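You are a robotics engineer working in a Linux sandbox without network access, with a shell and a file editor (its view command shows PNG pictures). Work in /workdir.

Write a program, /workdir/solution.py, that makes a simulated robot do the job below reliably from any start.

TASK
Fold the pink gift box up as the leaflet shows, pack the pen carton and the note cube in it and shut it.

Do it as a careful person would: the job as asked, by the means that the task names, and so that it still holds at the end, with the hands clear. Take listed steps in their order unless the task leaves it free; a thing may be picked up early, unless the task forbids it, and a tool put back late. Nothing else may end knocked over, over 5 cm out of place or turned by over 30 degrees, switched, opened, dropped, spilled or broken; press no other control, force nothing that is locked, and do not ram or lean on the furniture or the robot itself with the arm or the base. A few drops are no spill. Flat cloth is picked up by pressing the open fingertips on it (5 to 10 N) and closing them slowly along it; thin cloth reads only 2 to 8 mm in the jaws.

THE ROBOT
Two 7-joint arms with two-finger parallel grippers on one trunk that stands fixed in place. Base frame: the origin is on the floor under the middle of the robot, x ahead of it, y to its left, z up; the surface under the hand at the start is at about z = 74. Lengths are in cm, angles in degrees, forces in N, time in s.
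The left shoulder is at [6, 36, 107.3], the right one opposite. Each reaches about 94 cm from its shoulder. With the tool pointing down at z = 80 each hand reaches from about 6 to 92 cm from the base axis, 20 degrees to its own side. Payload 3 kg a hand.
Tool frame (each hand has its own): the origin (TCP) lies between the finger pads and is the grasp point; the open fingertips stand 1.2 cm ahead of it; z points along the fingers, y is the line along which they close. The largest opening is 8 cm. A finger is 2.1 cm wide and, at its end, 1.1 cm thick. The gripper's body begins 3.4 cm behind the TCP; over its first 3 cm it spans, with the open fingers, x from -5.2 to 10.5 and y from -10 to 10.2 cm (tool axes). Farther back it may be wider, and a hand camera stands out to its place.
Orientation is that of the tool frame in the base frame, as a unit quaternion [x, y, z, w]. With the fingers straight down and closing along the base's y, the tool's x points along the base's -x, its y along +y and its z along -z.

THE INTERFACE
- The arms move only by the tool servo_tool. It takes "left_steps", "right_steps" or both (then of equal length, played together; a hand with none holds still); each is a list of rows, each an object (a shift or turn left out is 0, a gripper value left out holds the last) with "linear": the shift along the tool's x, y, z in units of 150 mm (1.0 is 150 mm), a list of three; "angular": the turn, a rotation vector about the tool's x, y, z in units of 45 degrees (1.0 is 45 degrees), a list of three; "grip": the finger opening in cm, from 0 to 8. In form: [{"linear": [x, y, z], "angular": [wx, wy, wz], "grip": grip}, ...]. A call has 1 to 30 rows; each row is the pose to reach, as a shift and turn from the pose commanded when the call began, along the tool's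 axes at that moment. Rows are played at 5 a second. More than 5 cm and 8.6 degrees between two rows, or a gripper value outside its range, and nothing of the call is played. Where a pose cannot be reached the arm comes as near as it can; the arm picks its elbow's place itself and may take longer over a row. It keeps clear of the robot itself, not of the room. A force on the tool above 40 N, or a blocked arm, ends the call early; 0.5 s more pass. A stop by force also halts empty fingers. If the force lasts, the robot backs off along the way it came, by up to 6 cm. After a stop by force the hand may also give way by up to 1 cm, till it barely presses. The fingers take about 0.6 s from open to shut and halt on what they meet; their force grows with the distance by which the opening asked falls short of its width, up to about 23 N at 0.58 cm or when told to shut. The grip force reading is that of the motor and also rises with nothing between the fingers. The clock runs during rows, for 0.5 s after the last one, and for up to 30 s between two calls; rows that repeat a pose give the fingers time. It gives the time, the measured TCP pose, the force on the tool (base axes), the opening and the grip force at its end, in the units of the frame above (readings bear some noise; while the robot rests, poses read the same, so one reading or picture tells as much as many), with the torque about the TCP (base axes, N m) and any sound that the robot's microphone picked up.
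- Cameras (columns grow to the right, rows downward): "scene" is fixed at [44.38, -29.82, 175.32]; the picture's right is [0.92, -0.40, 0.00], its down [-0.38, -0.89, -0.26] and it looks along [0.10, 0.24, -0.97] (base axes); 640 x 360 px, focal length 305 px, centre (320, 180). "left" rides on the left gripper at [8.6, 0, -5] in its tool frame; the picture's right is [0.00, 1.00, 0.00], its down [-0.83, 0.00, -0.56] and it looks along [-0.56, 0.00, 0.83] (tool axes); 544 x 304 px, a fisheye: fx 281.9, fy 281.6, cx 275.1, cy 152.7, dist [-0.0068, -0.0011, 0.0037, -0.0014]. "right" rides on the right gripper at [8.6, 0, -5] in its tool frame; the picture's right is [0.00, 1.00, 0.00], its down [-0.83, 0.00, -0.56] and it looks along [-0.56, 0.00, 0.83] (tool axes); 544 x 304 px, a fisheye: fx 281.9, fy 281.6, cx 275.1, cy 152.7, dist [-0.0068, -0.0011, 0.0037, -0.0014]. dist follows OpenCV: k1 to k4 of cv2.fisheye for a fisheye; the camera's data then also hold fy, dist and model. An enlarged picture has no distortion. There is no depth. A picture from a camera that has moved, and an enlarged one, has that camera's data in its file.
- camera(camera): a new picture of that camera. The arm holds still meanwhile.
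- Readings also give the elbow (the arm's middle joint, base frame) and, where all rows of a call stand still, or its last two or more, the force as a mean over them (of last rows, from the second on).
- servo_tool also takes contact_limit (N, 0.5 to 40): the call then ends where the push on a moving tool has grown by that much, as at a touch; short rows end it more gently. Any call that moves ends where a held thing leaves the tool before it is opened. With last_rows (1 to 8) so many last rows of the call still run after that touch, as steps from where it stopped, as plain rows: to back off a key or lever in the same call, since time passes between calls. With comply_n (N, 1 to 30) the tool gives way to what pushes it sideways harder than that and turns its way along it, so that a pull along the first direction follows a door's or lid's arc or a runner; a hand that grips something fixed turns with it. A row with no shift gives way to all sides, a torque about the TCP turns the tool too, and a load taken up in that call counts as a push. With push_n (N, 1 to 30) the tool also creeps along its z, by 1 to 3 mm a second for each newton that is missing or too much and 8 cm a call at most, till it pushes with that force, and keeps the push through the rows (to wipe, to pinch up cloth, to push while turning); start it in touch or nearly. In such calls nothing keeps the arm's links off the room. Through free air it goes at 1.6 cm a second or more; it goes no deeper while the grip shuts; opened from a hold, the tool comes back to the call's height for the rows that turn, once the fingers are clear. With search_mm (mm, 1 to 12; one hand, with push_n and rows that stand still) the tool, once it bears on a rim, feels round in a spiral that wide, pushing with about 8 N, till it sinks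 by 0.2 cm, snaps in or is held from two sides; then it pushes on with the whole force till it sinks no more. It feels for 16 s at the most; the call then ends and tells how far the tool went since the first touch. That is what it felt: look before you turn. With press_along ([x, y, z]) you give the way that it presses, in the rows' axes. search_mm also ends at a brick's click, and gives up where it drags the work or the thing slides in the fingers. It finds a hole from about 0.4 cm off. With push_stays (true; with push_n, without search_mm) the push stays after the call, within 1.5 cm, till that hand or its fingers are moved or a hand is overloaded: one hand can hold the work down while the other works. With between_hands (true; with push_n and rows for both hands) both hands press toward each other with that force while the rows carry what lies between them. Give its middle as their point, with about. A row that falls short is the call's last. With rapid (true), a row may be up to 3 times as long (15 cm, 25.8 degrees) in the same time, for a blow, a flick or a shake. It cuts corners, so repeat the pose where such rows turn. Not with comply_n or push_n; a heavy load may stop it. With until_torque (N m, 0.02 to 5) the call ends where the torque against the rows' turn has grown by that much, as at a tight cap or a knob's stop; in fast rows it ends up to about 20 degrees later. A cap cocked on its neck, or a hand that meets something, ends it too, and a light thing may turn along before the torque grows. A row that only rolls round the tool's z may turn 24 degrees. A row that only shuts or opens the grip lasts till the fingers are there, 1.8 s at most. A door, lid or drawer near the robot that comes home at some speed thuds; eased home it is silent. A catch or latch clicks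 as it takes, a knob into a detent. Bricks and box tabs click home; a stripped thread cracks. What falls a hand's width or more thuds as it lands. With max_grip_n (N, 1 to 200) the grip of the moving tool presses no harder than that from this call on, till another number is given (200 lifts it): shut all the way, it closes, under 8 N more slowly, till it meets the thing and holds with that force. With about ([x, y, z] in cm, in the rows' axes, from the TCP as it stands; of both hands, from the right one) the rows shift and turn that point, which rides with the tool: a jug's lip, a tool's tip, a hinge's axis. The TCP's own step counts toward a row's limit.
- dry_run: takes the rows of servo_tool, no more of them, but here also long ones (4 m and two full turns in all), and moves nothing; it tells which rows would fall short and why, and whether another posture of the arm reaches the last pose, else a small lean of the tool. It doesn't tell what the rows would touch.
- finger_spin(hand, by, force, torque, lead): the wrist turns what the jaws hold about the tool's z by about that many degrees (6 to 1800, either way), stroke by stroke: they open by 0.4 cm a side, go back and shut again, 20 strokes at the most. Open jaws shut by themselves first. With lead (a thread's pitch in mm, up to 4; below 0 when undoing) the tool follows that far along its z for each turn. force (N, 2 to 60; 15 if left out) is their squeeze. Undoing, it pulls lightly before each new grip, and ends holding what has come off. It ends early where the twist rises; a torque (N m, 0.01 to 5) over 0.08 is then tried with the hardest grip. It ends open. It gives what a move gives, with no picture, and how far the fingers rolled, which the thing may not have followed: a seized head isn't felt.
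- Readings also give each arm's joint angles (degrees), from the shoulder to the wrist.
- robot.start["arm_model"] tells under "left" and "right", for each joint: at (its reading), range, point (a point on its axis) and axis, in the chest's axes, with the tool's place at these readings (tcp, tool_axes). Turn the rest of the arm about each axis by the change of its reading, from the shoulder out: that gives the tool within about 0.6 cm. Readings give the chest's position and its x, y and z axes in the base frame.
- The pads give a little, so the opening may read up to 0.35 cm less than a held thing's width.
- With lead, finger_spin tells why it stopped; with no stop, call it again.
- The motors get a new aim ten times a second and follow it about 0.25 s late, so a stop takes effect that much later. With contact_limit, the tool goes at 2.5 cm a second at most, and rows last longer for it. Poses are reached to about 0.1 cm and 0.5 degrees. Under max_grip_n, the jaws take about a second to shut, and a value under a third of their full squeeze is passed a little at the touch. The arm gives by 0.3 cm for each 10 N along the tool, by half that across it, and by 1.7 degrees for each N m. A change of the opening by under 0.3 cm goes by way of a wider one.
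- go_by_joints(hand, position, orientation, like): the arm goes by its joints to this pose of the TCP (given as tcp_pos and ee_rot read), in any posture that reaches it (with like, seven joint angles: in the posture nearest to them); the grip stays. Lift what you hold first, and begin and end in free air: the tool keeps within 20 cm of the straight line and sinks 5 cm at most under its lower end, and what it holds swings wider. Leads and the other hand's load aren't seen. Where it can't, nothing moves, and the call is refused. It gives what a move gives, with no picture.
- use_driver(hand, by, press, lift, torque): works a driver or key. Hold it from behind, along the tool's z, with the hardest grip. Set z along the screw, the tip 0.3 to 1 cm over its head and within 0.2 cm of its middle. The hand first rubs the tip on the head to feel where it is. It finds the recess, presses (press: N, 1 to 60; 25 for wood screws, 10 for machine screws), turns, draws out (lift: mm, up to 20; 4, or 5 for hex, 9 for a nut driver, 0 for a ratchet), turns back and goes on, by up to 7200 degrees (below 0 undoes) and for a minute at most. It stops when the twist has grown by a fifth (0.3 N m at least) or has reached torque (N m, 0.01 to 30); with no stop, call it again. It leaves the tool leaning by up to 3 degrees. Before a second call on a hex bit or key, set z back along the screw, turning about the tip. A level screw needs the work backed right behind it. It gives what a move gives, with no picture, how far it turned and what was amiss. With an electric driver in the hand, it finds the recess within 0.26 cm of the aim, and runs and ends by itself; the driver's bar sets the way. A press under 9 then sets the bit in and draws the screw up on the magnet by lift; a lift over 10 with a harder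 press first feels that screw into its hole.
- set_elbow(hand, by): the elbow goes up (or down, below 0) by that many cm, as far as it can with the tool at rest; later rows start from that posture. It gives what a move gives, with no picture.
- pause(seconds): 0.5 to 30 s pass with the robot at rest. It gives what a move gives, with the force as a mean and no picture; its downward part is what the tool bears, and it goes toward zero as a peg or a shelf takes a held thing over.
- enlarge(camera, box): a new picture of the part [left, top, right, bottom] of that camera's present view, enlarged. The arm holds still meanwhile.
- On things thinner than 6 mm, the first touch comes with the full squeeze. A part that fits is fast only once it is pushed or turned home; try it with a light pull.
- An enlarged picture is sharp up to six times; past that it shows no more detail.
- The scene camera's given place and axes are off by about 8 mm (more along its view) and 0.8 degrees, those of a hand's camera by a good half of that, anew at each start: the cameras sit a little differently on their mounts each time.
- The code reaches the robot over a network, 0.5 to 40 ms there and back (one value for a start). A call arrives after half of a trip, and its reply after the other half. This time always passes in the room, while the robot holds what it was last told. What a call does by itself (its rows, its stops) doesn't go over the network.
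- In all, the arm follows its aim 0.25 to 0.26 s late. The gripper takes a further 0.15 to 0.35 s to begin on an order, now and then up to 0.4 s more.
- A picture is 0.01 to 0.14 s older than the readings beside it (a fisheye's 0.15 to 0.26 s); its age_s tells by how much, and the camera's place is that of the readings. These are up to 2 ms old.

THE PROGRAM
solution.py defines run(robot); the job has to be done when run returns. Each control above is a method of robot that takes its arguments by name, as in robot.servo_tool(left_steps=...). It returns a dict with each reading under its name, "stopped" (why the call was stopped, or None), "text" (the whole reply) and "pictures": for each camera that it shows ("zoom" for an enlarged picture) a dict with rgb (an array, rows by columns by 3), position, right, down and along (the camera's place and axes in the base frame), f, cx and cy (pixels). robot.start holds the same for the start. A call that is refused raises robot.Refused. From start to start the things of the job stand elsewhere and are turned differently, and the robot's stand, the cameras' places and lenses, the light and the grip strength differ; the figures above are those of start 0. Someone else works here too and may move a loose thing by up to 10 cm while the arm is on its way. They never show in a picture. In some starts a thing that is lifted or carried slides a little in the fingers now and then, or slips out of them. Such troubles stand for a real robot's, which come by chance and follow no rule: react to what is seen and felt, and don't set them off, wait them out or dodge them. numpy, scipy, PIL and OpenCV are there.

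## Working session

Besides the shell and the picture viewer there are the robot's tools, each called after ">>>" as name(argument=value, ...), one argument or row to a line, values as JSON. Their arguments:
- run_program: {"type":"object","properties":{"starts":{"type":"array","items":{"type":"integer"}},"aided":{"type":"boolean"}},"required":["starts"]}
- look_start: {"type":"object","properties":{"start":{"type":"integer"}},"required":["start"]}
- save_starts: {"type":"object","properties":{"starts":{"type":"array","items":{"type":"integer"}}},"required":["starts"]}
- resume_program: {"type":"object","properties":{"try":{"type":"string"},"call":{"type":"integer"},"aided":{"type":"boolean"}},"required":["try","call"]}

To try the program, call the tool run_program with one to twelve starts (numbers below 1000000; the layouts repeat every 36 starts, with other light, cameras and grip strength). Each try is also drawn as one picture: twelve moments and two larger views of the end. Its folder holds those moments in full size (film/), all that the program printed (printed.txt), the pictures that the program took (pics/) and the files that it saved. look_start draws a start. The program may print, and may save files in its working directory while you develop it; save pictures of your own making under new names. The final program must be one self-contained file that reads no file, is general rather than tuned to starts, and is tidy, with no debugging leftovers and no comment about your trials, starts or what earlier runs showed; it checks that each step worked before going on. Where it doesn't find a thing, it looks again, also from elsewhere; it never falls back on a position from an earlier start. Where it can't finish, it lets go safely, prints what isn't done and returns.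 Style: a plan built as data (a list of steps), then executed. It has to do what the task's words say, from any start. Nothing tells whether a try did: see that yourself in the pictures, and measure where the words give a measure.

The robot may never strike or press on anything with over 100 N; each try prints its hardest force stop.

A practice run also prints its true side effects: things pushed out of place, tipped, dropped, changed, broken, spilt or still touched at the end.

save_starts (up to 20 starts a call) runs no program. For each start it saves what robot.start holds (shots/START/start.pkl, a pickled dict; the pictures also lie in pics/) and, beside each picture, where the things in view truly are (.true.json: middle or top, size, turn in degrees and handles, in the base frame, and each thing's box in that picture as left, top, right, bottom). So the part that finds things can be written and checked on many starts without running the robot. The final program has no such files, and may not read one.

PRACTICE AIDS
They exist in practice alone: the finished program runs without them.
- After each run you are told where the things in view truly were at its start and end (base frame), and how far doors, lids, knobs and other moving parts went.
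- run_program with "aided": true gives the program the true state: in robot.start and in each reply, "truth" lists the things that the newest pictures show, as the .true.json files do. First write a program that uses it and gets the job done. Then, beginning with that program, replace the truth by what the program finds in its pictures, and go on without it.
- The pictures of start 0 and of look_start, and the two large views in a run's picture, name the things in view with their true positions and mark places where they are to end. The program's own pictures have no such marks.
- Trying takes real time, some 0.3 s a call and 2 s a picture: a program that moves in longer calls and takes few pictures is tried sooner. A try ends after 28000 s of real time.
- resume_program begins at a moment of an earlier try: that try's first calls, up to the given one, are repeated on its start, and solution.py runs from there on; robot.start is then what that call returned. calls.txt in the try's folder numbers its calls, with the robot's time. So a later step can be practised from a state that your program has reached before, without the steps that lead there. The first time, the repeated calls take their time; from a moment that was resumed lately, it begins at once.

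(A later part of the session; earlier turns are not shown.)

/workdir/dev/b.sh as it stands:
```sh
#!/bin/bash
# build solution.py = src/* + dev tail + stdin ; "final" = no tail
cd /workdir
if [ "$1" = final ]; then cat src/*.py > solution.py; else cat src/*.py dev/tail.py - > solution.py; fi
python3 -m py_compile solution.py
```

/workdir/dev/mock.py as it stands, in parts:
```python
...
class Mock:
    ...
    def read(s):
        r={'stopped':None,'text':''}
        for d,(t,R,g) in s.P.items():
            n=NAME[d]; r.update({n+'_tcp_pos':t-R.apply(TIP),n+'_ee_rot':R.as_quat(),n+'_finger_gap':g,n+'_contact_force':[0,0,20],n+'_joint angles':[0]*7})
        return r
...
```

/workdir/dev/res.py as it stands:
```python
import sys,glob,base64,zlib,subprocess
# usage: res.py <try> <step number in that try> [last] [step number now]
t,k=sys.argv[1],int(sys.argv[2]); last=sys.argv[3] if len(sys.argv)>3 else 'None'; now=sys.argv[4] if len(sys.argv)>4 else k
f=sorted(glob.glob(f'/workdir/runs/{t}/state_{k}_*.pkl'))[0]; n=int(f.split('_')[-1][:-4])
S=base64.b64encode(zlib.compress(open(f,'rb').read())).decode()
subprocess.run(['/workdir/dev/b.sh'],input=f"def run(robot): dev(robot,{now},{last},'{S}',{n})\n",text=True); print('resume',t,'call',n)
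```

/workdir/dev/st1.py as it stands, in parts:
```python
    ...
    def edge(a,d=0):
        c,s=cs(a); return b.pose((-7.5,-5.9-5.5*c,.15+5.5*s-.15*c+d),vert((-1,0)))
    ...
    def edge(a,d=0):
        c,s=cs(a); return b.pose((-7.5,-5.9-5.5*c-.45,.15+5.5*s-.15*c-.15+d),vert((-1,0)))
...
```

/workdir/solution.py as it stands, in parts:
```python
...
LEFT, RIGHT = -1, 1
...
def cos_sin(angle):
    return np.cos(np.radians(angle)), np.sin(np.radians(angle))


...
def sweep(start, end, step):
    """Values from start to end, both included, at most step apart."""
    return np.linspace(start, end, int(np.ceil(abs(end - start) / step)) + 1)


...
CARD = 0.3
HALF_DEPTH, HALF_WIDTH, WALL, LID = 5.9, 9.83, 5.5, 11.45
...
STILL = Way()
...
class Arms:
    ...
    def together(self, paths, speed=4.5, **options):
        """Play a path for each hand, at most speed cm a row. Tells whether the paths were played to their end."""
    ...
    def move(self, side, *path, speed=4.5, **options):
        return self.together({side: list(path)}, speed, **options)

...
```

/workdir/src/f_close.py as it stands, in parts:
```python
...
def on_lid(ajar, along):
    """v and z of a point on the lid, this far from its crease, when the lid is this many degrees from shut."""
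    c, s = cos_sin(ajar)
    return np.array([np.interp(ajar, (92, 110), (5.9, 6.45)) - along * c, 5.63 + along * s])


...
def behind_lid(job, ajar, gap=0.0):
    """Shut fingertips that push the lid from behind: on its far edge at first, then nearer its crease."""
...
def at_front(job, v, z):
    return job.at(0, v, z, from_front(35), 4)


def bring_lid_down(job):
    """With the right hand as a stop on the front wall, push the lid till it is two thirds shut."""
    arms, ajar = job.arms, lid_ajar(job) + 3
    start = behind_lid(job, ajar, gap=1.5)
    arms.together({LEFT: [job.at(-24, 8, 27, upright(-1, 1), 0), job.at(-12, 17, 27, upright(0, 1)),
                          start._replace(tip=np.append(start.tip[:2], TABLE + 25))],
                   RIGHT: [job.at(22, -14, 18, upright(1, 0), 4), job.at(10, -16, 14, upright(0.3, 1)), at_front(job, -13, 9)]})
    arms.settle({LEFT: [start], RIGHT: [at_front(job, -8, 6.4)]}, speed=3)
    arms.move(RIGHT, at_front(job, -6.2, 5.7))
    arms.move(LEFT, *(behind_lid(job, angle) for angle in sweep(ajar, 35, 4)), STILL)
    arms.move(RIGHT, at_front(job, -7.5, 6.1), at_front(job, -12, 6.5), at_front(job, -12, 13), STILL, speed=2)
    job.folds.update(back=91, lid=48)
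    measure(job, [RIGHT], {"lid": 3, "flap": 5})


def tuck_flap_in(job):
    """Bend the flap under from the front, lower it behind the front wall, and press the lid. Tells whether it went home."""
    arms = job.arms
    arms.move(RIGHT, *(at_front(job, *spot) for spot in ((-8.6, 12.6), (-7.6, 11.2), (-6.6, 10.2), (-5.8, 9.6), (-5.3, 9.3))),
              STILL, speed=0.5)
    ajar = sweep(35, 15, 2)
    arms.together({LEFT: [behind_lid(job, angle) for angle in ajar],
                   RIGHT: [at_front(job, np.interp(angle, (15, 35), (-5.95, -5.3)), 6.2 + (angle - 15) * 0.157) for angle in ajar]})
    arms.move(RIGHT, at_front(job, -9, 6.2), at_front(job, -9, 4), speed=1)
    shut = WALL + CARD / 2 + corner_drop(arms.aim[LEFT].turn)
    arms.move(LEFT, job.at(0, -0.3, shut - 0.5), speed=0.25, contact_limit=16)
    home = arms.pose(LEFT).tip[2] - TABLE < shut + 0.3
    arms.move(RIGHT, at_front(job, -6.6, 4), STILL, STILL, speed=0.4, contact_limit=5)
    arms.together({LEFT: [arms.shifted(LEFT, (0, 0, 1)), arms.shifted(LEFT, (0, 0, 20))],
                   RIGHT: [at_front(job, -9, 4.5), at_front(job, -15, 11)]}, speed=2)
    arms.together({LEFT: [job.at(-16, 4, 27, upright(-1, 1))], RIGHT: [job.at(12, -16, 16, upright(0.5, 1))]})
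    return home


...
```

>>> run_program(
  starts=[18,17,2,20],
  aided=true,
)

```text
start 18: the program ran to its end; ended at 418 s after 204 calls; force stops 0; side effects: desk set front is still touched; desk set right front ear is still touched; picture: runs/073_start18/film.png
truly, at the start (base frame, cm): pink gift box middle [57.4, 25.2, 74.1], turned -55.0 degrees; pen carton middle [60.7, 53.0, 74.8], turned -96.0 degrees; pink gift box inside top [57.7, 25.4, 74.3], turned -55.0 degrees; note cube middle [49.6, -3.5, 75.2], turned -78.0 degrees; pink gift box left inner wall middle [46.5, 40.5, 74.1], turned to 0.0 degrees (shut 90.0, open 0.0); pink gift box right front ear middle [57.4, 10.4, 74.1], turned to -0.0 degrees (shut 90.0, open 0.0); pink gift box left wall top middle [48.3, 38.0, 74.1], turned to 0.0 degrees (shut 90.0, open 0.0); pink gift box left back ear middle [57.3, 40.0, 74.1], turned to 0.0 degrees (shut 90.0, open 0.0); pink gift box left outer wall middle [50.1, 35.5, 74.1], turned to -0.0 degrees (shut 90.0, open 0.0); pink gift box right inner wall middle [68.2, 10.0, 74.1], turned to 0.0 degrees (shut 90.0, open 0.0); pink gift box right wall top middle [66.5, 12.4, 74.1], turned to 0.0 degrees (shut 90.0, open 0.0); pink gift box left lid wing middle [65.2, 44.0, 74.1], turned to 0.0 degrees (shut 90.0, open 0.0); pink gift box right outer wall middle [64.7, 15.0, 74.1], turned to -0.0 degrees (shut 90.0, open 0.0); pink gift box left front ear middle [43.4, 30.1, 74.1], turned to -0.0 degrees (shut 90.0, open 0.0); pink gift box front wall middle [50.3, 20.2, 74.1], turned to 0.0 degrees (shut 90.0, open 0.0); pink gift box back wall middle [64.4, 30.2, 74.1], turned to -0.0 degrees (shut 90.0, open 0.0)
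truly, at the end (base frame, cm): pink gift box middle [50.1, 10.8, 74.2], turned -90.0 degrees; pen carton middle [73.7, 54.3, 74.8], turned -180.0 degrees; pink gift box inside top [50.5, 10.8, 74.3], turned -90.0 degrees; note cube middle [65.5, -18.0, 75.2], turned -90.0 degrees; pink gift box right front ear middle [46.7, 0.9, 76.9], turned to 83.0 degrees (shut 90.0, open 0.0); pink gift box left front ear middle [46.7, 20.3, 76.9], turned to 89.5 degrees (shut 90.0, open 0.0); pink gift box right outer wall middle [50.1, -1.8, 74.2], turned to 0.2 degrees (shut 90.0, open 0.0); pink gift box right wall top middle [50.2, -4.9, 74.2], turned to -0.2 degrees (shut 90.0, open 0.0); pink gift box left inner wall middle [50.1, 19.9, 77.1], turned to 98.1 degrees (shut 90.0, open 0.0); pink gift box left outer wall middle [50.1, 20.6, 76.9], turned to 89.6 degrees (shut 90.0, open 0.0); pink gift box left wall top middle [50.1, 20.3, 79.7], turned to 81.0 degrees (shut 90.0, open 0.0); pink gift box right back ear middle [53.9, -0.3, 76.7], turned to 52.6 degrees (shut 90.0, open 0.0); pink gift box front wall middle [44.1, 10.7, 76.9], turned to 88.0 degrees (shut 90.0, open 0.0); pink gift box right inner wall middle [50.2, -8.0, 74.2], turned to 0.2 degrees (shut 90.0, open 0.0); pink gift box right lid wing middle [55.6, 0.1, 85.6], turned to 0.5 degrees (shut 90.0, open 0.0); pink gift box back wall middle [55.9, 10.8, 76.9], turned to 91.3 degrees (shut 90.0, open 0.0)
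truly, parts that move: pink gift box left inner wall turns from 90 (shut) to 0 (open) degrees: 0 at the start, 0 to 109.7 on the way, 98.1 at the end; pink gift box right front ear turns from 90 (shut) to 0 (open) degrees: -0 at the start, -10.3 to 94.3 on the way, 83 at the end; pink gift box left wall top turns from 90 (shut) to 0 (open) degrees: 0 at the start, 0 to 98.3 on the way, 81 at the end; pink gift box left back ear turns from 90 (shut) to 0 (open) degrees: 0 at the start, -1.2 to 108.9 on the way, 89.5 at the end; pink gift box left outer wall turns from 90 (shut) to 0 (open) degrees: -0 at the start, -0 to 90.3 on the way, 89.6 at the end; pink gift box right inner wall turns from 90 (shut) to 0 (open) degrees: 0 at the start, 0 to 0.3 on the way, 0.2 at the end; pink gift box right wall top turns from 90 (shut) to 0 (open) degrees: 0 at the start, -0.3 to 0 on the way, -0.2 at the end; pink gift box left lid wing turns from 90 (shut) to 0 (open) degrees: 0 at the start, -0.7 to 0.7 on the way, -0.6 at the end
FAILED press the right ears home a pose is out of the arm's reach

start 17: the program ran to its end; ended at 212 s after 127 calls; force stops 0; side effects: desk set front is still touched; picture: runs/073_start17/film.png
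truly, at the start (base frame, cm): pink gift box middle [62.7, -2.8, 74.1], turned 164.0 degrees; pen carton middle [55.7, 24.0, 74.8], turned 29.0 degrees; pink gift box inside top [62.6, -3.2, 74.3], turned 164.0 degrees; note cube middle [62.8, -35.4, 75.2], turned -176.0 degrees; pink gift box tuck flap middle [55.5, -27.0, 74.1], turned to -0.0 degrees (shut 90.0, open 0.0); pink gift box right lid wing middle [47.5, -16.3, 74.1], turned to 0.0 degrees (shut 90.0, open 0.0); pink gift box lid middle [57.8, -19.2, 74.1], turned to -0.0 degrees (shut 90.0, open 0.0); pink gift box right back ear middle [48.7, -7.5, 74.1], turned to 0.0 degrees (shut 90.0, open 0.0); pink gift box back wall middle [60.2, -11.1, 74.1], turned to -0.0 degrees (shut 90.0, open 0.0); pink gift box left lid wing middle [68.1, -22.4, 74.1], turned to 0.0 degrees (shut 90.0, open 0.0); pink gift box right front ear middle [53.5, 8.8, 74.1], turned to -0.0 degrees (shut 90.0, open 0.0); pink gift box front wall middle [65.1, 5.5, 74.1], turned to 0.0 degrees (shut 90.0, open 0.0); header sign middle [63.5, -52.5, 78.8], turned 0.0 degrees; pink gift box left back ear middle [71.9, -14.4, 74.1], turned to 0.0 degrees (shut 90.0, open 0.0); pink gift box right outer wall middle [50.6, 0.8, 74.1], turned to -0.0 degrees (shut 90.0, open 0.0); pink gift box right wall top middle [47.7, 1.6, 74.1], turned to -0.0 degrees (shut 90.0, open 0.0)
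truly, at the end (base frame, cm): pink gift box middle [49.6, 0.0, 74.2], turned -90.0 degrees; pen carton middle [53.3, 38.6, 74.8], turned 0.0 degrees; pink gift box inside top [50.0, 0.0, 74.3], turned -90.0 degrees; note cube middle [62.4, -38.9, 75.2], turned -180.0 degrees; pink gift box right front ear middle [45.0, -12.1, 76.4], turned to 0.0 degrees (shut 90.0, open 0.0); pink gift box right outer wall middle [49.6, -12.6, 74.2], turned to 0.3 degrees (shut 90.0, open 0.0); pink gift box front wall middle [45.1, 0.0, 76.5], turned to 119.5 degrees (shut 90.0, open 0.0); pink gift box right wall top middle [49.6, -15.7, 74.2], turned to -0.0 degrees (shut 90.0, open 0.0); pink gift box right inner wall middle [49.6, -18.7, 74.2], turned to -0.0 degrees (shut 90.0, open 0.0); pink gift box left front ear middle [45.0, 12.1, 76.5], turned to 0.0 degrees (shut 90.0, open 0.0); pink gift box right back ear middle [58.0, -12.1, 75.1], turned to 0.3 degrees (shut 90.0, open 0.0); pink gift box back wall middle [58.1, 0.0, 75.1], turned to 20.3 degrees (shut 90.0, open 0.0); pink gift box left outer wall middle [49.6, 12.6, 74.2], turned to 0.3 degrees (shut 90.0, open 0.0); pink gift box left wall top middle [49.6, 15.7, 74.2], turned to -0.1 degrees (shut 90.0, open 0.0); pink gift box left inner wall middle [49.6, 18.7, 74.2], turned to 0.1 degrees (shut 90.0, open 0.0); pink gift box left back ear middle [58.0, 12.1, 75.1], turned to 0.5 degrees (shut 90.0, open 0.0)
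truly, parts that move: pink gift box tuck flap turns from 90 (shut) to 0 (open) degrees: -0 at the start, -0 to -0 on the way, 0 at the end; pink gift box right lid wing turns from 90 (shut) to 0 (open) degrees: 0 at the start, 0 to 0.3 on the way, 0.3 at the end; pink gift box lid turns from 90 (shut) to 0 (open) degrees: -0 at the start, -0 to 3.3 on the way, 0.4 at the end; pink gift box right back ear turns from 90 (shut) to 0 (open) degrees: 0 at the start, 0 to 0.3 on the way, 0.3 at the end; pink gift box back wall turns from 90 (shut) to 0 (open) degrees: -0 at the start, -0 to 53.9 on the way, 20.3 at the end; pink gift box left lid wing turns from 90 (shut) to 0 (open) degrees: 0 at the start, 0 to 1.1 on the way, 1.1 at the end; pink gift box right front ear turns from 90 (shut) to 0 (open) degrees: -0 at the start, -0 to -0 on the way, 0 at the end; pink gift box front wall turns from 90 (shut) to 0 (open) degrees: 0 at the start, 0 to 119.5 on the way, 119.5 at the end
FAILED stand the front wall up a pose is out of the arm's reach

start 2: the program ran to its end; ended at 692 s after 332 calls; force stops 1, the hardest at 40 N; side effects: desk set lid is still touched; desk set flap is still touched; picture: runs/073_start2/film.png
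truly, at the start (base frame, cm): pink gift box middle [60.8, -9.7, 74.1], turned -23.0 degrees; pen carton middle [59.5, 21.8, 74.8], turned 34.0 degrees; pink gift box inside top [60.9, -9.4, 74.3], turned -23.0 degrees; note cube middle [47.5, -47.9, 75.2], turned 109.0 degrees; pink gift box front wall middle [57.5, -17.7, 74.1], turned to 0.0 degrees (shut 90.0, open 0.0); pink gift box left lid wing middle [57.5, 10.4, 74.1], turned to 0.0 degrees (shut 90.0, open 0.0); pink gift box right front ear middle [68.7, -22.2, 74.1], turned to -0.0 degrees (shut 90.0, open 0.0); pink gift box left back ear middle [52.9, 2.8, 74.1], turned to 0.0 degrees (shut 90.0, open 0.0); pink gift box lid middle [67.4, 6.1, 74.1], turned to -0.0 degrees (shut 90.0, open 0.0); pink gift box tuck flap middle [70.5, 13.6, 74.1], turned to -0.0 degrees (shut 90.0, open 0.0); pink gift box back wall middle [64.1, -1.7, 74.1], turned to -0.0 degrees (shut 90.0, open 0.0); pink gift box left front ear middle [46.3, -12.9, 74.1], turned to -0.0 degrees (shut 90.0, open 0.0); pink gift box left outer wall middle [49.1, -4.9, 74.1], turned to -0.0 degrees (shut 90.0, open 0.0); header sign middle [58.5, -62.5, 78.8], turned 0.0 degrees; pink gift box left wall top middle [46.3, -3.7, 74.1], turned to 0.0 degrees (shut 90.0, open 0.0); pink gift box left inner wall middle [43.5, -2.5, 74.1], turned to 0.0 degrees (shut 90.0, open 0.0)
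truly, at the end (base frame, cm): pink gift box middle [50.2, 0.2, 74.1], turned -90.0 degrees; pen carton middle [48.0, 0.3, 75.1], turned -89.0 degrees; pink gift box inside top [50.6, 0.2, 74.3], turned -90.0 degrees; note cube middle [52.9, 0.1, 75.5], turned 92.0 degrees; pink gift box lid middle [50.7, 0.2, 81.9], turned to 65.6 degrees (shut 90.0, open 0.0); pink gift box tuck flap middle [44.3, 0.1, 82.0], turned to 84.0 degrees (shut 90.0, open 0.0); pink gift box front wall middle [44.2, 0.1, 76.9], turned to 87.9 degrees (shut 90.0, open 0.0); pink gift box back wall middle [56.1, 0.2, 76.9], turned to 91.4 degrees (shut 90.0, open 0.0); pink gift box right lid wing middle [49.9, -8.3, 80.1], turned to 95.0 degrees (shut 90.0, open 0.0); pink gift box left lid wing middle [49.7, 8.7, 80.1], turned to 95.4 degrees (shut 90.0, open 0.0); pink gift box right wall top middle [50.3, -9.3, 79.7], turned to 80.8 degrees (shut 90.0, open 0.0); pink gift box left wall top middle [50.2, 9.7, 79.7], turned to 81.4 degrees (shut 90.0, open 0.0); pink gift box right inner wall middle [50.3, -9.0, 77.1], turned to 98.3 degrees (shut 90.0, open 0.0); pink gift box right back ear middle [53.5, -9.3, 76.7], turned to 89.5 degrees (shut 90.0, open 0.0); pink gift box right outer wall middle [50.3, -9.7, 76.9], turned to 89.6 degrees (shut 90.0, open 0.0); pink gift box left outer wall middle [50.2, 10.0, 76.9], turned to 89.6 degrees (shut 90.0, open 0.0)
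truly, parts that move: pink gift box front wall turns from 90 (shut) to 0 (open) degrees: 0 at the start, -0.1 to 138.6 on the way, 87.9 at the end; pink gift box left lid wing turns from 90 (shut) to 0 (open) degrees: 0 at the start, -0.1 to 172 on the way, 95.4 at the end; pink gift box right front ear turns from 90 (shut) to 0 (open) degrees: -0 at the start, -5.8 to 141 on the way, 89.5 at the end; pink gift box left back ear turns from 90 (shut) to 0 (open) degrees: 0 at the start, -1.2 to 108.9 on the way, 89.5 at the end; pink gift box lid turns from 90 (shut) to 0 (open) degrees: -0 at the start, -73.2 to 65.8 on the way, 65.6 at the end; pink gift box tuck flap turns from 90 (shut) to 0 (open) degrees: -0 at the start, -0 to 96.3 on the way, 84 at the end; pink gift box back wall turns from 90 (shut) to 0 (open) degrees: -0 at the start, -0 to 137.8 on the way, 91.4 at the end; pink gift box left front ear turns from 90 (shut) to 0 (open) degrees: -0 at the start, -5.8 to 119.6 on the way, 89.5 at the end
FAILED shut the lid the hand was blocked

start 20: the program ran to its end; ended at 727 s after 346 calls; force stops 0; side effects: none; picture: runs/073_start20/film.png
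truly, at the start (base frame, cm): pink gift box middle [61.5, 7.6, 74.1], turned -70.0 degrees; pen carton middle [76.9, 33.0, 74.8], turned 163.0 degrees; pink gift box inside top [61.8, 7.7, 74.3], turned -70.0 degrees; note cube middle [57.3, -21.7, 75.2], turned -116.0 degrees; pink gift box left inner wall middle [54.9, 25.1, 74.1], turned to 0.0 degrees (shut 90.0, open 0.0); pink gift box left wall top middle [56.0, 22.3, 74.1], turned to 0.0 degrees (shut 90.0, open 0.0); pink gift box left outer wall middle [57.1, 19.4, 74.1], turned to -0.0 degrees (shut 90.0, open 0.0); pink gift box left front ear middle [49.3, 15.9, 74.1], turned to -0.0 degrees (shut 90.0, open 0.0); pink gift box left back ear middle [65.2, 21.9, 74.1], turned to 0.0 degrees (shut 90.0, open 0.0); pink gift box left lid wing middle [73.9, 23.6, 74.1], turned to 0.0 degrees (shut 90.0, open 0.0); pink gift box front wall middle [53.4, 4.5, 74.1], turned to 0.0 degrees (shut 90.0, open 0.0); pink gift box back wall middle [69.6, 10.6, 74.1], turned to -0.0 degrees (shut 90.0, open 0.0); pink gift box right front ear middle [57.7, -6.8, 74.1], turned to -0.0 degrees (shut 90.0, open 0.0); pink gift box right inner wall middle [68.0, -10.0, 74.1], turned to 0.0 degrees (shut 90.0, open 0.0); pink gift box right wall top middle [66.9, -7.2, 74.1], turned to 0.0 degrees (shut 90.0, open 0.0); pink gift box right outer wall middle [65.9, -4.3, 74.1], turned to -0.0 degrees (shut 90.0, open 0.0)
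truly, at the end (base frame, cm): pink gift box middle [59.4, 0.6, 74.1], turned -89.0 degrees; pen carton middle [56.8, 0.6, 75.1], turned 91.0 degrees; pink gift box inside top [59.8, 0.6, 74.3], turned -89.0 degrees; note cube middle [62.3, 0.9, 75.5], turned -89.0 degrees; pink gift box left lid wing middle [59.1, 9.2, 81.5], turned to 93.8 degrees (shut 90.0, open 0.0); pink gift box right lid wing middle [59.3, -7.9, 81.5], turned to 95.7 degrees (shut 90.0, open 0.0); pink gift box left wall top middle [59.3, 10.2, 79.7], turned to 80.5 degrees (shut 90.0, open 0.0); pink gift box right wall top middle [59.5, -8.9, 79.7], turned to 80.9 degrees (shut 90.0, open 0.0); pink gift box left outer wall middle [59.3, 10.5, 76.9], turned to 89.6 degrees (shut 90.0, open 0.0); pink gift box right outer wall middle [59.5, -9.2, 76.9], turned to 89.6 degrees (shut 90.0, open 0.0); pink gift box tuck flap middle [53.5, 0.6, 85.7], turned to 50.7 degrees (shut 90.0, open 0.0); pink gift box lid middle [60.5, 0.6, 83.0], turned to 52.9 degrees (shut 90.0, open 0.0); pink gift box front wall middle [53.6, 0.6, 76.9], turned to 90.7 degrees (shut 90.0, open 0.0); header sign middle [68.5, -52.5, 78.8], turned 0.0 degrees; sign holder middle [68.5, -52.5, 75.0], turned -90.0 degrees; small bagged notepad middle [58.5, -64.0, 78.4], turned -90.0 degrees
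truly, parts that move: pink gift box left inner wall turns from 90 (shut) to 0 (open) degrees: 0 at the start, 0 to 110.3 on the way, 98.6 at the end; pink gift box left wall top turns from 90 (shut) to 0 (open) degrees: 0 at the start, 0 to 98.7 on the way, 80.5 at the end; pink gift box left outer wall turns from 90 (shut) to 0 (open) degrees: -0 at the start, -0 to 90 on the way, 89.6 at the end; pink gift box left front ear turns from 90 (shut) to 0 (open) degrees: -0 at the start, -9.6 to 113.3 on the way, 89.5 at the end; pink gift box left back ear turns from 90 (shut) to 0 (open) degrees: 0 at the start, -1.2 to 105.7 on the way, 89.5 at the end; pink gift box left lid wing turns from 90 (shut) to 0 (open) degrees: 0 at the start, 0 to 172 on the way, 93.8 at the end; pink gift box front wall turns from 90 (shut) to 0 (open) degrees: 0 at the start, 0 to 140.8 on the way, 90.7 at the end; pink gift box back wall turns from 90 (shut) to 0 (open) degrees: -0 at the start, -0 to 137.4 on the way, 91.4 at the end
FAILED shut the lid the tuck flap does not go in
```

```bash
cd /workdir; dev/s.sh 4
```

```text
runs/073_start17
== 0 look over the table after call 0 t=0 box(62.7, -2.8, 164.0, 0) 
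   places [[52.2, 0.0], [49.8, 0.0], [51.2, 0.0]]
== 4 lift the front wall after call 95 t=138.1 box(51.3, -10.2, -92.0, 0) 
== 7 stand the front wall up after call 125 t=207.3 box(49.9, 0.0, -90.0, 1) bw=20 fw=61
  #126 r(7.7,-4.8,2.4) F[1 0 2] g0.27 box(49.6, 0.0, -90.0, 0) fw=119
! #127 l(-11.4,-2.1,13.9) g0.0 J[  9   7  21 140  -5  33 -56] left hand out of reach, approached as far as the arm can: row 3 (row 3: the arm would meet the other arm; short by 2.0 cm and 0.0 degrees) 
FAILED 7 stand the front wall up OutOfReach("a pose is out of the arm's reach") 

runs/073_start18
== 0 look over the table after call 0 t=0 box(57.4, 25.2, -55.0, 0) 
   places [[48.2, 10.5], [47.0, 10.5], [50.0, 10.5]]
== 4 lift the front wall after call 75 t=110.1 box(47.9, 21.8, -89.0, 0) 
== 19 press the right ears home after call 201 t=411.0 box(50.1, 10.7, -90.0, 0) bw=91 fw=88 lbe=90 lfe=90 liw=98 llw=-1 low=90 lwt=81 rfe=53
  #202 [lF[0 -1 10]] r(26.1,-2.0,11.7) g0.0 
  #203 [lF[-3 0 8]] r(15.1,-2.7,2.2) F[1 0 3] g0.0 rbe=53
! #204 [lF[-2 0 9]] r(12.0,-2.6,2.4) g0.0 J[ 60  31 -18 134 -12   6  57] right hand out of reach, approached as far as the arm can: row 3 (row 3: the arm would meet the other arm; short by 1.1 cm and 0.0 degrees) rfe=83
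FAILED 19 press the right ears home OutOfReach("a pose is out of the arm's reach") 

runs/073_start2
== 0 look over the table after call 0 t=0 box(60.8, -9.7, -23.0, 0) 
   places [[48.2, 0.0], [47.0, 0.0], [50.0, 0.0]]
== 4 lift the front wall after call 55 t=92.3 box(48.2, -1.3, -90.0, 0) 
   ['llw=96', 'rlw=95']
== 31 shut the lid after call 324 t=663.9 box(50.0, 0.0, -90.0, 0) lbe=90 lfe=90 liw=98 llw=96 low=90 lwt=81 rbe=90 rfe=90 riw=98 rlw=95 row=90 rwt=81
  #325 l(0.0,16.1,25.0) g0.0 r(0.0,-13.0,9.0) g3.99 
  #326 l(0.0,16.2,11.8) F[0 1 2] g0.0 r(-0.1,-8.0,6.4) g3.99 l=-37 tf=62
  #327 r(0.1,-6.3,5.7) g3.99 
  #328 l(0.0,2.1,8.9) F[-1 1 3] g0.0 bw=89 l=56 tf=49
  #329 r(0.1,-12.0,13.1) g3.99 
    fit_box [49.8 0.1 -89.8] err [0 0 0.2] share 0.81 {'lid': 54, 'flap': 55}
  #331 [lF[0 2 6]] r(0.0,-5.5,9.4) F[0 -5 0] g3.99 l=53 tf=93
! #332 l(-0.0,1.2,8.1) g0.65 J[   8   34   29  111  -10   50 -137] r(-0.0,-6.4,6.7) g4.02 J[  52   23    2  138 -112   46  -22] stopped in row 11 (left hand): the force on the tool passed its limit at 40 N (the readings are from after the stop); the commanded pose is now the me bw=91 l=66 tf=84
FAILED 31 shut the lid Blocked('the hand was blocked') 

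runs/073_start20
== 0 look over the table after call 0 t=0 box(61.5, 7.6, -70.0, 0) 
   places [[57.4, 1.0], [55.0, 1.0], [56.5, 1.0]]
== 4 lift the front wall after call 48 t=70.7 box(57.4, 4.1, -90.0, 0) 
   ['llw=94', 'rlw=96']
== 31 shut the lid after call 294 t=590.7 box(56.5, 1.0, -90.0, 0) lbe=90 lfe=90 liw=99 llw=94 low=90 lwt=80 rbe=90 rfe=90 riw=98 rlw=96 row=90 rwt=81
  #295 l(-0.2,16.3,25.0) g0.0 r(0.1,-13.0,9.1) g4.0 
  #296 l(-0.0,16.0,11.9) F[1 1 2] g0.0 r(0.0,-8.0,6.3) g4.0 l=-37 tf=68
  #297 r(0.1,-6.2,5.7) g4.0 
  #298 l(-0.1,2.2,9.0) F[0 1 3] g0.0 bw=88 l=57 tf=48
  #299 r(-0.1,-11.8,13.0) g4.0 
    fit_box [56.5 0.8 -89.6] err [0.2 -0.2 0.4] share 0.83 {'lid': 54, 'flap': 53}
  #301 [lF[0 4 4]] r(-0.0,-5.5,9.5) F[0 -5 1] g4.0 l=54 tf=93
  #302 l(-0.1,1.0,8.1) F[0 17 10] g0.0 r(-0.1,-6.3,6.9) F[3 -10 14] g4.0 bw=91 l=65
  #303 r(-0.0,-9.0,4.1) g4.0 l=76 tf=62
  #304 l(-0.0,0.0,6.4) g0.0 TOUCH l=85 tf=45
  #305 r(-0.1,-7.3,4.1) g3.99 TOUCH box(56.8, 0.8, -90.0, 0) fw=90 tf=58
  #306 l(-0.1,0.1,26.4) g0.0 r(0.1,-15.0,11.0) g3.99 l=49 tf=52
  #307 l(-16.1,4.1,27.0) g0.0 r(12.0,-16.1,16.0) g3.99 
  #308 l(-27.0,-4.9,24.1) g8.0 r(27.1,-5.0,24.0) g8.01 
    fit_box [56.6 0.8 -89.6] err [0 0 0.4] share 0.82 {'lid': 122}
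    fit_box [56.5 0.8 -89.4] err [-0.1 0 0.6] share 0.90 {'lid': 50}
    fit_box [56.6 0.8 -89.4] err [0 0 0.6] share 0.91 {'lid': 50}
    fit_box [56.6 0.8 -89.6] err [0 0 0.4] share 0.80 {'lid': 39}
  #312 l(-0.0,3.5,25.1) g0.0 r(0.0,-12.9,9.1) g3.98 
  #313 l(-0.1,3.6,10.5) g0.0 r(0.0,-8.0,6.5) g3.98 
  #314 r(-0.1,-6.2,5.6) g3.98 
  #315 l(0.1,2.2,9.0) g0.0 l=52
  #316 r(0.0,-12.1,12.9) g3.98 box(56.5, 0.8, -90.0, 0) 
    fit_box [56.6 0.6 -89.4] err [0.1 -0.2 0.6] share 0.92 {'lid': 53, 'flap': 52}
  #318 r(-0.0,-5.5,9.2) F[0 -3 0] g3.98 box(57.0, 0.8, -89.0, 0) l=54 tf=90
  #319 l(0.0,0.2,7.4) g0.0 r(-0.0,-6.0,6.2) g3.98 box(58.1, 0.6, -89.0, 0) l=76 tf=62
  #320 r(0.0,-9.0,4.0) g3.98 tf=52
  #321 l(0.1,-0.0,6.3) g0.0 TOUCH l=86 tf=41
  #322 r(0.1,-6.6,4.1) g3.97 tf=50
  #323 l(0.1,0.0,26.3) g0.0 r(0.1,-15.1,10.9) g4.0 l=52 tf=52
  #324 l(-15.9,4.2,26.9) g0.0 r(12.0,-16.0,16.2) g4.0 
  #325 l(-27.0,-4.8,24.1) g7.93 r(27.1,-5.0,24.2) g7.98 
    fit_box [58 0.7 -89.5] err [0 0.1 -0.5] share 0.81 {'lid': 122}
    fit_box [57.9 0.7 -89.5] err [-0.1 0.1 -0.5] share 0.96 {'lid': 53}
    fit_box [57.9 0.7 -89.5] err [-0.1 0.1 -0.5] share 0.96 {'lid': 54}
    fit_box [58 0.7 -89.6] err [0 0.1 -0.6] share 0.81 {'lid': 41}
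  #329 l(0.0,3.1,24.9) g0.02 r(0.0,-13.0,8.9) g3.98 
  #330 l(0.1,3.0,10.5) g0.02 r(0.0,-8.0,6.1) g3.98 
  #331 r(-0.1,-6.2,5.7) g3.98 
  #332 l(-0.1,2.2,8.9) F[0 2 2] g0.02 tf=50
  #333 r(-0.0,-12.1,13.1) g3.98 l=54
    fit_box [58.1 0.4 -89.2] err [0.1 -0.2 -0.2] share 0.90 {'lid': 55, 'flap': 49}
  #335 r(-0.0,-5.3,9.5) g3.98 box(60.1, 0.6, -89.0, 0) l=63 tf=59
  #336 l(-0.1,0.2,7.2) g0.02 r(-0.0,-6.0,6.4) g3.98 box(59.5, 0.6, -89.0, 0) l=79 tf=53
  #337 r(-0.0,-9.0,4.1) g3.98 
  #338 l(-0.1,-0.0,6.3) g0.02 TOUCH l=86 tf=41
  #339 r(-0.1,-6.7,4.1) g3.98 tf=49
  #340 l(0.1,-0.1,26.2) g0.02 r(-0.2,-15.0,11.1) g3.98 l=53 tf=51
  #341 l(-15.9,4.1,26.9) g0.02 r(12.0,-16.2,16.2) g3.98 
  #342 l(-27.0,-4.8,24.1) g8.03 r(27.0,-5.1,24.2) g8.0 
  #343 r(27.0,-5.0,24.2) g8.0 
    fit_box [59.4 0.7 -89.4] err [0 0.1 -0.4] share 0.81 {'lid': 122}
    fit_box [59.4 0.7 -89.3] err [0 0.1 -0.3] share 0.95 {'lid': 54}
    fit_box [59.4 0.7 -89.3] err [0 0.1 -0.3] share 0.97 {'lid': 55}
    fit_box [59.4 0.7 -89.7] err [0 0.1 -0.7] share 0.80 {'lid': 40}
FAILED 31 shut the lid Failed('the tuck flap does not go in') 
```

```bash
cd /workdir; python3 - <<'E'
def sub(s,a,b):
    assert s.count(a)==1,(s.count(a),a); return s.replace(a,b)
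p='src/f_close.py'; s=open(p).read()
old=s[s.index("    arms.move(RIGHT, *(at_front(job, *spot)"):s.index("    shut = WALL")]
new='''    arms.move(RIGHT, *(against_flap(job, 35, bend) for bend in sweep(35, 112, 5)), STILL)
    ajar = sweep(35, 17, 1.5)
    arms.together({LEFT: [behind_lid(job, angle) for angle in ajar],
                   RIGHT: [against_flap(job, angle, np.interp(angle, (17, 24, 29, 35), (106, 116, 116, 112))) for angle in ajar]})
    arms.move(RIGHT, at_front(job, -9, 6.7), at_front(job, -9, 4), speed=1)
'''
s=s.replace(old,new)
s=sub(s,'''def bring_lid_down''','''def against_flap(job, ajar, bend):
    """Fingertips that hold the tuck flap at this angle to the lid, as near its edge as the front wall allows."""
    (c, s), edge = cos_sin(bend - ajar), on_lid(ajar, LID)
    along = min(3.5, (edge[1] - 6.7) / max(s, 0.1))
    standoff = CARD / 2 + 1.05 * abs(cos_sin(bend - ajar - 55)[1])
    return at_front(job, *(edge - along * np.array([c, s]) + standoff * np.array([-s, c])))


def bring_lid_down''')
open(p,'w').write(s)
E
for d in runs/072_start0 runs/072_start3 runs/072_start26; do sed -n '/== 31 /,$p' $d/log.txt | cut -c1-130 | sed -n 3,12p; done; tail -40 runs/065_start30/solution.py | cut -c1-220; cat runs/065_start30/printed.txt runs/065_start30/log.txt | cut -c1-250 | head -40; cat dev/ik.py; python3 dev/res.py 073_start20 31
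```

```text
  #301 l(-0.0,16.3,11.8) F[0 2 3] g0.0 r(0.1,-7.9,6.3) g3.98 l=-38 tf=70
  #302 r(-0.1,-6.3,5.8) g3.98 
  #303 l(0.1,2.2,8.9) F[-1 0 3] g0.0 bw=91 l=52 tf=48
  #304 r(-0.0,-12.0,13.0) g3.98 box(56.1, 0.1, -90.0, 0) 
    fit_box [56 0 -89.9] err [-0.1 -0.1 0.1] share 0.86 {'lid': 53, 'flap': 49}
  #306 [lF[1 3 4]] r(0.0,-5.5,9.3) F[0 -5 0] g3.98 l=49 tf=98
  #307 l(-0.1,0.6,7.6) F[0 8 6] g0.0 r(-0.0,-6.3,6.2) F[1 -8 1] g3.98 box(55.6, 0.2, -90.0, 0) l=69 tf=108
  #308 r(-0.1,-8.9,4.0) g3.98 l=72 tf=100
  #309 l(-0.0,-0.0,5.9) F[-2 1 12] g0.0 box(55.3, 0.1, -90.0, 0) l=91 tf=89
  #310 r(0.1,-7.3,4.1) g3.98 TOUCH 
  #305 l(0.1,15.9,12.3) g0.02 r(0.0,-8.1,6.4) g4.0 l=-34 tf=56
  #306 r(0.0,-6.1,5.7) g4.0 
  #307 l(-0.2,2.4,8.9) F[0 3 3] g0.02 bw=91 l=52 tf=48
  #308 r(-0.0,-11.8,13.0) g4.0 
    fit_box [51.3 5.5 -89.5] err [0.1 0.1 0.5] share 0.79 {'lid': 53, 'flap': 49}
  #310 [lF[2 4 4]] r(-0.1,-5.4,9.2) F[-1 -5 0] g3.97 l=50 tf=100
  #311 l(-0.1,0.6,7.5) F[0 5 6] g0.02 r(0.0,-6.2,6.1) F[0 -6 -3] g4.0 box(51.2, 5.3, -89.0, 0) l=71
  #312 [lF[0 1 4]] r(-0.1,-8.9,4.1) g4.0 box(51.1, 5.3, -90.0, 0) l=73
  #313 l(-0.1,0.1,5.8) F[-4 -1 17] g0.02 l=91 tf=89
  #314 [lF[-1 -2 4]] r(-0.1,-7.0,4.0) g4.0 TOUCH 
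  #342 l(0.2,15.9,12.2) g0.01 r(-0.1,-8.1,6.3) g4.0 l=-34 tf=58
  #343 r(0.2,-6.2,5.9) g4.0 
  #344 l(-0.2,2.2,9.0) F[-2 1 4] g0.01 bw=89 llw=88 l=54 tf=49
  #345 r(0.1,-11.8,13.1) g4.0 box(49.4, 0.0, -90.0, 0) 
    fit_box [49.4 -0.1 -90.6] err [0 -0.1 -0.6] share 0.82 {'lid': 52, 'flap': 53}
  #347 [lF[1 4 5]] r(0.1,-5.5,9.4) F[0 -4 0] g4.0 l=51 tf=95
  #348 l(-0.2,1.1,8.0) F[1 18 13] g0.01 r(0.0,-6.2,6.7) F[2 -11 9] g4.0 bw=91 l=64 tf=101
  #349 r(0.1,-8.9,4.1) g4.0 box(48.6, 0.0, -90.0, 0) l=72
  #350 l(-0.1,-0.0,5.9) F[-4 1 12] g0.01 l=91 tf=89
  #351 r(0.1,-7.5,4.2) g4.0 TOUCH 
            S['items']={it.name:tuple(p) for it,p in job.items.items()}; S['aim']={s:(w.tip,w.turn.as_quat()) for s,w in job.arms.aim.items()}
            S['anchor']=job.anchor and (job.anchor.side,job.anchor.u,job.anchor.lean)
            pickle.dump(S,open(f'state_{number}_{SPY.n}.pkl','wb'))
        n=SPY.n
        if peek and number>4: SPY.camera(camera='scene')
        log(f'== {number} {title} after call {n} t={SPY.t}',SPY.angles(True))
        try: step(job,*d)
        except Exception as e:
            log('FAILED',number,title,repr(e),traceback.format_exc()[-700:] if not isinstance(e,Failed) else ''); print('FAILED',title,e); break
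        if step is survey: log('   places',np.array([job.edge_place,job.flat_place,job.work_place])[:,:2].round(1).tolist())
    else:
        if peek: SPY.camera(camera='scene')
        log('== END',SPY.n,SPY.t,SPY.angles(True))
    return job
import re
def run(robot):
    job=dev(robot,0,0,peek=False); arms=job.arms; job.box=Place(48.6,5.9,-90)
    log(robot.start['left_joint angles'],robot.start['right_joint angles'],robot.start['left_tcp_pos'])
    out=[]
    def probe(side,path,speed=.5):
        rows=arms.rows(side,path[:1],30)[-1:]
        rows=arms.rows(side,path[:1],30)[::3]+rows
        a,b=path[0].tip,path[1].tip; n=30-len(rows)
        rows+=[Way(a+(b-a)*k/n,path[0].turn) for k in range(1,n+1)]
        t=robot.dry_run(**{NAME[side]+'_steps':arms.steps(side,rows)})['text']
        m=re.search(r'row (\d+): ([^;]*); short by ([\d.]+)',t)
        if not m: return None,t[:100]
        k=int(m[1])-1; d=(b-a)/np.linalg.norm(b-a)
        return rows[k].tip-d*float(m[3]),m[2][-9:]
    arms.move(RIGHT,job.at(16,-2,3),job.at(25,-2,30))
    arms.grip(LEFT,4); arms.move(LEFT,job.at(-7,-7,12),job.at(-10,-7,32))
    for r1 in ((-1,0),(0,-1),(0,1)):
        arms.stage(LEFT,job.at(-10,0,32,upright(*r1)))
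        for r2 in ((1,0),(0,-1),(0,1)):
            arms.stage(RIGHT,job.at(25,0,32,upright(*r2)))
            o=[]
            for v,z in ((0,32),(8,32),(-8,32),(14,32),(0,22),(0,42)):
                p,w=probe(RIGHT,[job.at(22,v,z,upright(*r2)),job.at(-10,v,z)])
                o.append(f"{job.box.local(p)[0]+10:.1f}{'' if w=='other arm' else w}" if p is not None else w)
            log(r1,r2,o,np.round(arms.reading['left_joint angles']),np.round(arms.reading['right_joint angles']))
== END 0 0 
[19.7, 21.1, 16.4, 149.0, 46.1, 3.4, -101.4] [53.2, 27.4, -17.4, 139.5, -32.4, 2.9, 71.1] [42.55, 13.24, 77.64]
  #1 [lF[0 -1 11]] r(24.9,-1.9,29.7) g0.0 
  #2 l(-7.1,-6.0,2.5) g3.94 
  #3 l(-10.1,-6.9,31.6) g3.94 
  #4 l(-10.1,0.0,31.7) g3.94 
  #5 r(24.9,0.1,31.8) g0.0 
(-1, 0) (1, 0) ['10.2', '9.3shoulder)', '14.9', '9.1', '10.2', '14.4'] [17 -13 8 134 2 59 -67] [59 -18 -35 135 -12 61 -59]
  #6 r(25.0,0.0,32.0) g0.0 
(-1, 0) (0, -1) ['12.4', '9.3shoulder)', '14.9', '9.2', '10.2', '15.7'] [17 -13 8 134 2 59 -67] [45 -16 -23 135 -7 60 27]
  #7 r(25.0,0.1,32.1) g0.0 
(-1, 0) (0, 1) ['12.6', '9.3shoulder)', '15.0', '9.2', '10.2', '15.4'] [17 -13 8 134 2 59 -67] [73 -23 -48 134 -19 63 -144]
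  #8 l(-10.1,-0.0,31.9) g3.94 
  #9 r(24.9,-0.0,32.0) g0.0 
(0, -1) (1, 0) ['11.4', '10.0shoulder)', '15.6', '9.2', '15.7', '14.9'] [8 -14 16 133 5 60 21] [59 -19 -35 135 -12 61 -59]
  #10 r(25.0,0.0,32.0) g0.0 
(0, -1) (0, -1) ['11.4', '10.0shoulder)', '15.6', '9.2', '15.7', '15.7'] [8 -14 16 133 5 60 21] [46 -17 -23 135 -8 60 27]
  #11 r(25.0,-0.0,32.0) g0.0 
(0, -1) (0, 1) ['12.1', '9.2shoulder)', '15.6', '9.2', '16.0', '15.4'] [8 -14 16 133 5 60 21] [74 -24 -48 135 -20 63 -143]
  #12 l(-10.0,-0.0,32.0) g3.94 
  #13 r(25.0,-0.0,32.0) g0.0 
(0, 1) (1, 0) ['12.6', '9.2shoulder)', '14.7', '9.2', '15.6', '13.9'] [26 -13 -1 133 0 60 -155] [58 -18 -34 135 -12 61 -59]
  #14 r(25.0,0.0,32.0) g0.0 
(0, 1) (0, -1) ['12.6', '9.2shoulder)', '14.7', '9.2', '15.6', '16.0'] [26 -13 -1 133 0 60 -155] [45 -16 -22 135 -7 60 27]
  #15 r(25.0,-0.0,32.0) g0.0 
(0, 1) (0, 1) ['12.6', '9.2shoulder)', '14.6', '9.2', '15.6', '15.6'] [26 -13 -1 133 0 60 -155] [73 -23 -47 134 -18 63 -144]
import numpy as np,pickle
from scipy.spatial.transform import Rotation as Rot
from scipy.optimize import least_squares
S=pickle.load(open('/workdir/shots/0/start.pkl','rb'))
M=S['arm_model']; CH=np.array([0,0,107.3])
def rod(a,t):
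    K=np.array([[0,-a[2],a[1]],[a[2],0,-a[0]],[-a[1],a[0],0]]); return np.eye(3)+np.sin(t)*K+(1-np.cos(t))*K@K
def fk(h,q):
    m=M[h]; R=np.eye(3); t=np.zeros(3); pts=[]; ax=[]
    for i in range(7):
        a=np.array(m['axis'][i]); a=a/np.linalg.norm(a); p=np.array(m['point'][i])
        pts.append(R@p+t+CH); ax.append(R@a)
        r=rod(a,np.radians(q[i]-m['at'][i])); t=R@(p-r@p)+t; R=R@r
    return R@np.array(m['tcp'])+t+CH,R@np.array(m['tool_axes']).T,np.array(pts),np.array(ax)
def step(h,q,p,R,n=30,null=.3):
    rg=np.array(M[h]['range'],float); mid=rg.mean(1); half=(rg[:,1]-rg[:,0])/2; q=np.array(q,float)
    for k in range(n):
        P,Q,pts,ax=fk(h,q)
        e=np.r_[(p-P)/30,Rot.from_matrix(R@Q.T).as_rotvec()]
        J=np.vstack([np.cross(ax,P-pts).T/30,ax.T]); Jp=J.T@np.linalg.inv(J@J.T+1e-3*np.eye(6))
        x=(q-mid)/half; g=-x**7*null
        dq=Jp@e+(np.eye(7)-np.linalg.pinv(J)@J)@g
        q=np.clip(q+np.degrees(np.clip(dq,-.2,.2)),rg[:,0]+2,rg[:,1]-2)
    P,Q,pts,ax=fk(h,q)
    return q,np.linalg.norm(P-p),np.degrees(Rot.from_matrix(R@Q.T).magnitude()),pts
def follow(h,poses,q=None):
    q=M[h]['at'] if q is None else q; out=[]
    for p,R in poses:
        P,Q,_,_=fk(h,q); rv=Rot.from_matrix(Q.T@R.as_matrix()).as_rotvec()
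        for k in range(1,9): q,e,a,pts=step(h,q,P+(p-P)*k/8,Q@Rot.from_rotvec(rv*k/8).as_matrix(),4 if k<8 else 15)
        out.append((q,e,a,pts))
    return out
resume 073_start20 call 294
```

>>> resume_program(
  try="073_start20",
  call=294,
  aided=true,
)

```text
start 20: the program ran to its end; ended at 657 s after 21 calls; force stops 1, the hardest at 40 N; side effects: none; picture: runs/074_start20/film.png
truly, at the start (base frame, cm): pink gift box middle [61.5, 7.6, 74.1], turned -70.0 degrees; pen carton middle [76.9, 33.0, 74.8], turned 163.0 degrees; pink gift box inside top [61.8, 7.7, 74.3], turned -70.0 degrees; note cube middle [57.3, -21.7, 75.2], turned -116.0 degrees; pink gift box left inner wall middle [54.9, 25.1, 74.1], turned to 0.0 degrees (shut 90.0, open 0.0); pink gift box left wall top middle [56.0, 22.3, 74.1], turned to 0.0 degrees (shut 90.0, open 0.0); pink gift box left outer wall middle [57.1, 19.4, 74.1], turned to -0.0 degrees (shut 90.0, open 0.0); pink gift box left front ear middle [49.3, 15.9, 74.1], turned to -0.0 degrees (shut 90.0, open 0.0); pink gift box left back ear middle [65.2, 21.9, 74.1], turned to 0.0 degrees (shut 90.0, open 0.0); pink gift box left lid wing middle [73.9, 23.6, 74.1], turned to 0.0 degrees (shut 90.0, open 0.0); pink gift box front wall middle [53.4, 4.5, 74.1], turned to 0.0 degrees (shut 90.0, open 0.0); pink gift box back wall middle [69.6, 10.6, 74.1], turned to -0.0 degrees (shut 90.0, open 0.0); pink gift box right front ear middle [57.7, -6.8, 74.1], turned to -0.0 degrees (shut 90.0, open 0.0); pink gift box right inner wall middle [68.0, -10.0, 74.1], turned to 0.0 degrees (shut 90.0, open 0.0); pink gift box right wall top middle [66.9, -7.2, 74.1], turned to 0.0 degrees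 (shut 90.0, open 0.0); pink gift box right outer wall middle [65.9, -4.3, 74.1], turned to -0.0 degrees (shut 90.0, open 0.0)
truly, at the end (base frame, cm): pink gift box middle [58.0, -0.4, 74.1], turned -91.0 degrees; pen carton middle [55.9, 1.1, 75.1], turned 89.0 degrees; pink gift box inside top [58.4, -0.4, 74.3], turned -91.0 degrees; note cube middle [61.0, 1.0, 75.5], turned -91.0 degrees; pink gift box right inner wall middle [57.7, -14.9, 78.4], turned to 84.1 degrees (shut 90.0, open 0.0); pink gift box right wall top middle [57.7, -15.8, 75.8], turned to 17.4 degrees (shut 90.0, open 0.0); pink gift box right front ear middle [54.1, -10.6, 77.0], turned to 72.5 degrees (shut 90.0, open 0.0); pink gift box right outer wall middle [57.8, -12.9, 74.9], turned to 15.6 degrees (shut 90.0, open 0.0); pink gift box left inner wall middle [58.3, 18.3, 74.2], turned to 0.0 degrees (shut 90.0, open 0.0); pink gift box right back ear middle [65.1, -10.8, 77.5], turned to 73.2 degrees (shut 90.0, open 0.0); pink gift box left front ear middle [52.7, 11.7, 76.8], turned to 14.3 degrees (shut 90.0, open 0.0); pink gift box left wall top middle [58.3, 15.3, 74.2], turned to 0.3 degrees (shut 90.0, open 0.0); pink gift box right lid wing middle [72.5, -11.3, 81.0], turned to 13.0 degrees (shut 90.0, open 0.0); pink gift box left outer wall middle [58.2, 12.2, 74.2], turned to 0.3 degrees (shut 90.0, open 0.0); pink gift box left back ear middle [65.7, 10.7, 77.0], turned to 47.8 degrees (shut 90.0, open 0.0); pink gift box front wall middle [51.8, -0.3, 76.9], turned to 84.2 degrees (shut 90.0, open 0.0)
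truly, parts that move: pink gift box left inner wall turns from 90 (shut) to 0 (open) degrees: 0 at the start, 0 to 0 on the way, 0 at the end; pink gift box left wall top turns from 90 (shut) to 0 (open) degrees: 0 at the start, 0 to 0.4 on the way, 0.3 at the end; pink gift box left outer wall turns from 90 (shut) to 0 (open) degrees: -0 at the start, -0 to 1.4 on the way, 0.3 at the end; pink gift box left front ear turns from 90 (shut) to 0 (open) degrees: -0 at the start, -10 to 87.8 on the way, 14.3 at the end; pink gift box left back ear turns from 90 (shut) to 0 (open) degrees: 0 at the start, -2.3 to 86.6 on the way, 47.8 at the end; pink gift box left lid wing turns from 90 (shut) to 0 (open) degrees: 0 at the start, -1.4 to 1.4 on the way, 1.3 at the end; pink gift box front wall turns from 90 (shut) to 0 (open) degrees: 0 at the start, 0 to 140.9 on the way, 84.2 at the end; pink gift box back wall turns from 90 (shut) to 0 (open) degrees: -0 at the start, -0.1 to 135.2 on the way, 24.4 at the end
```

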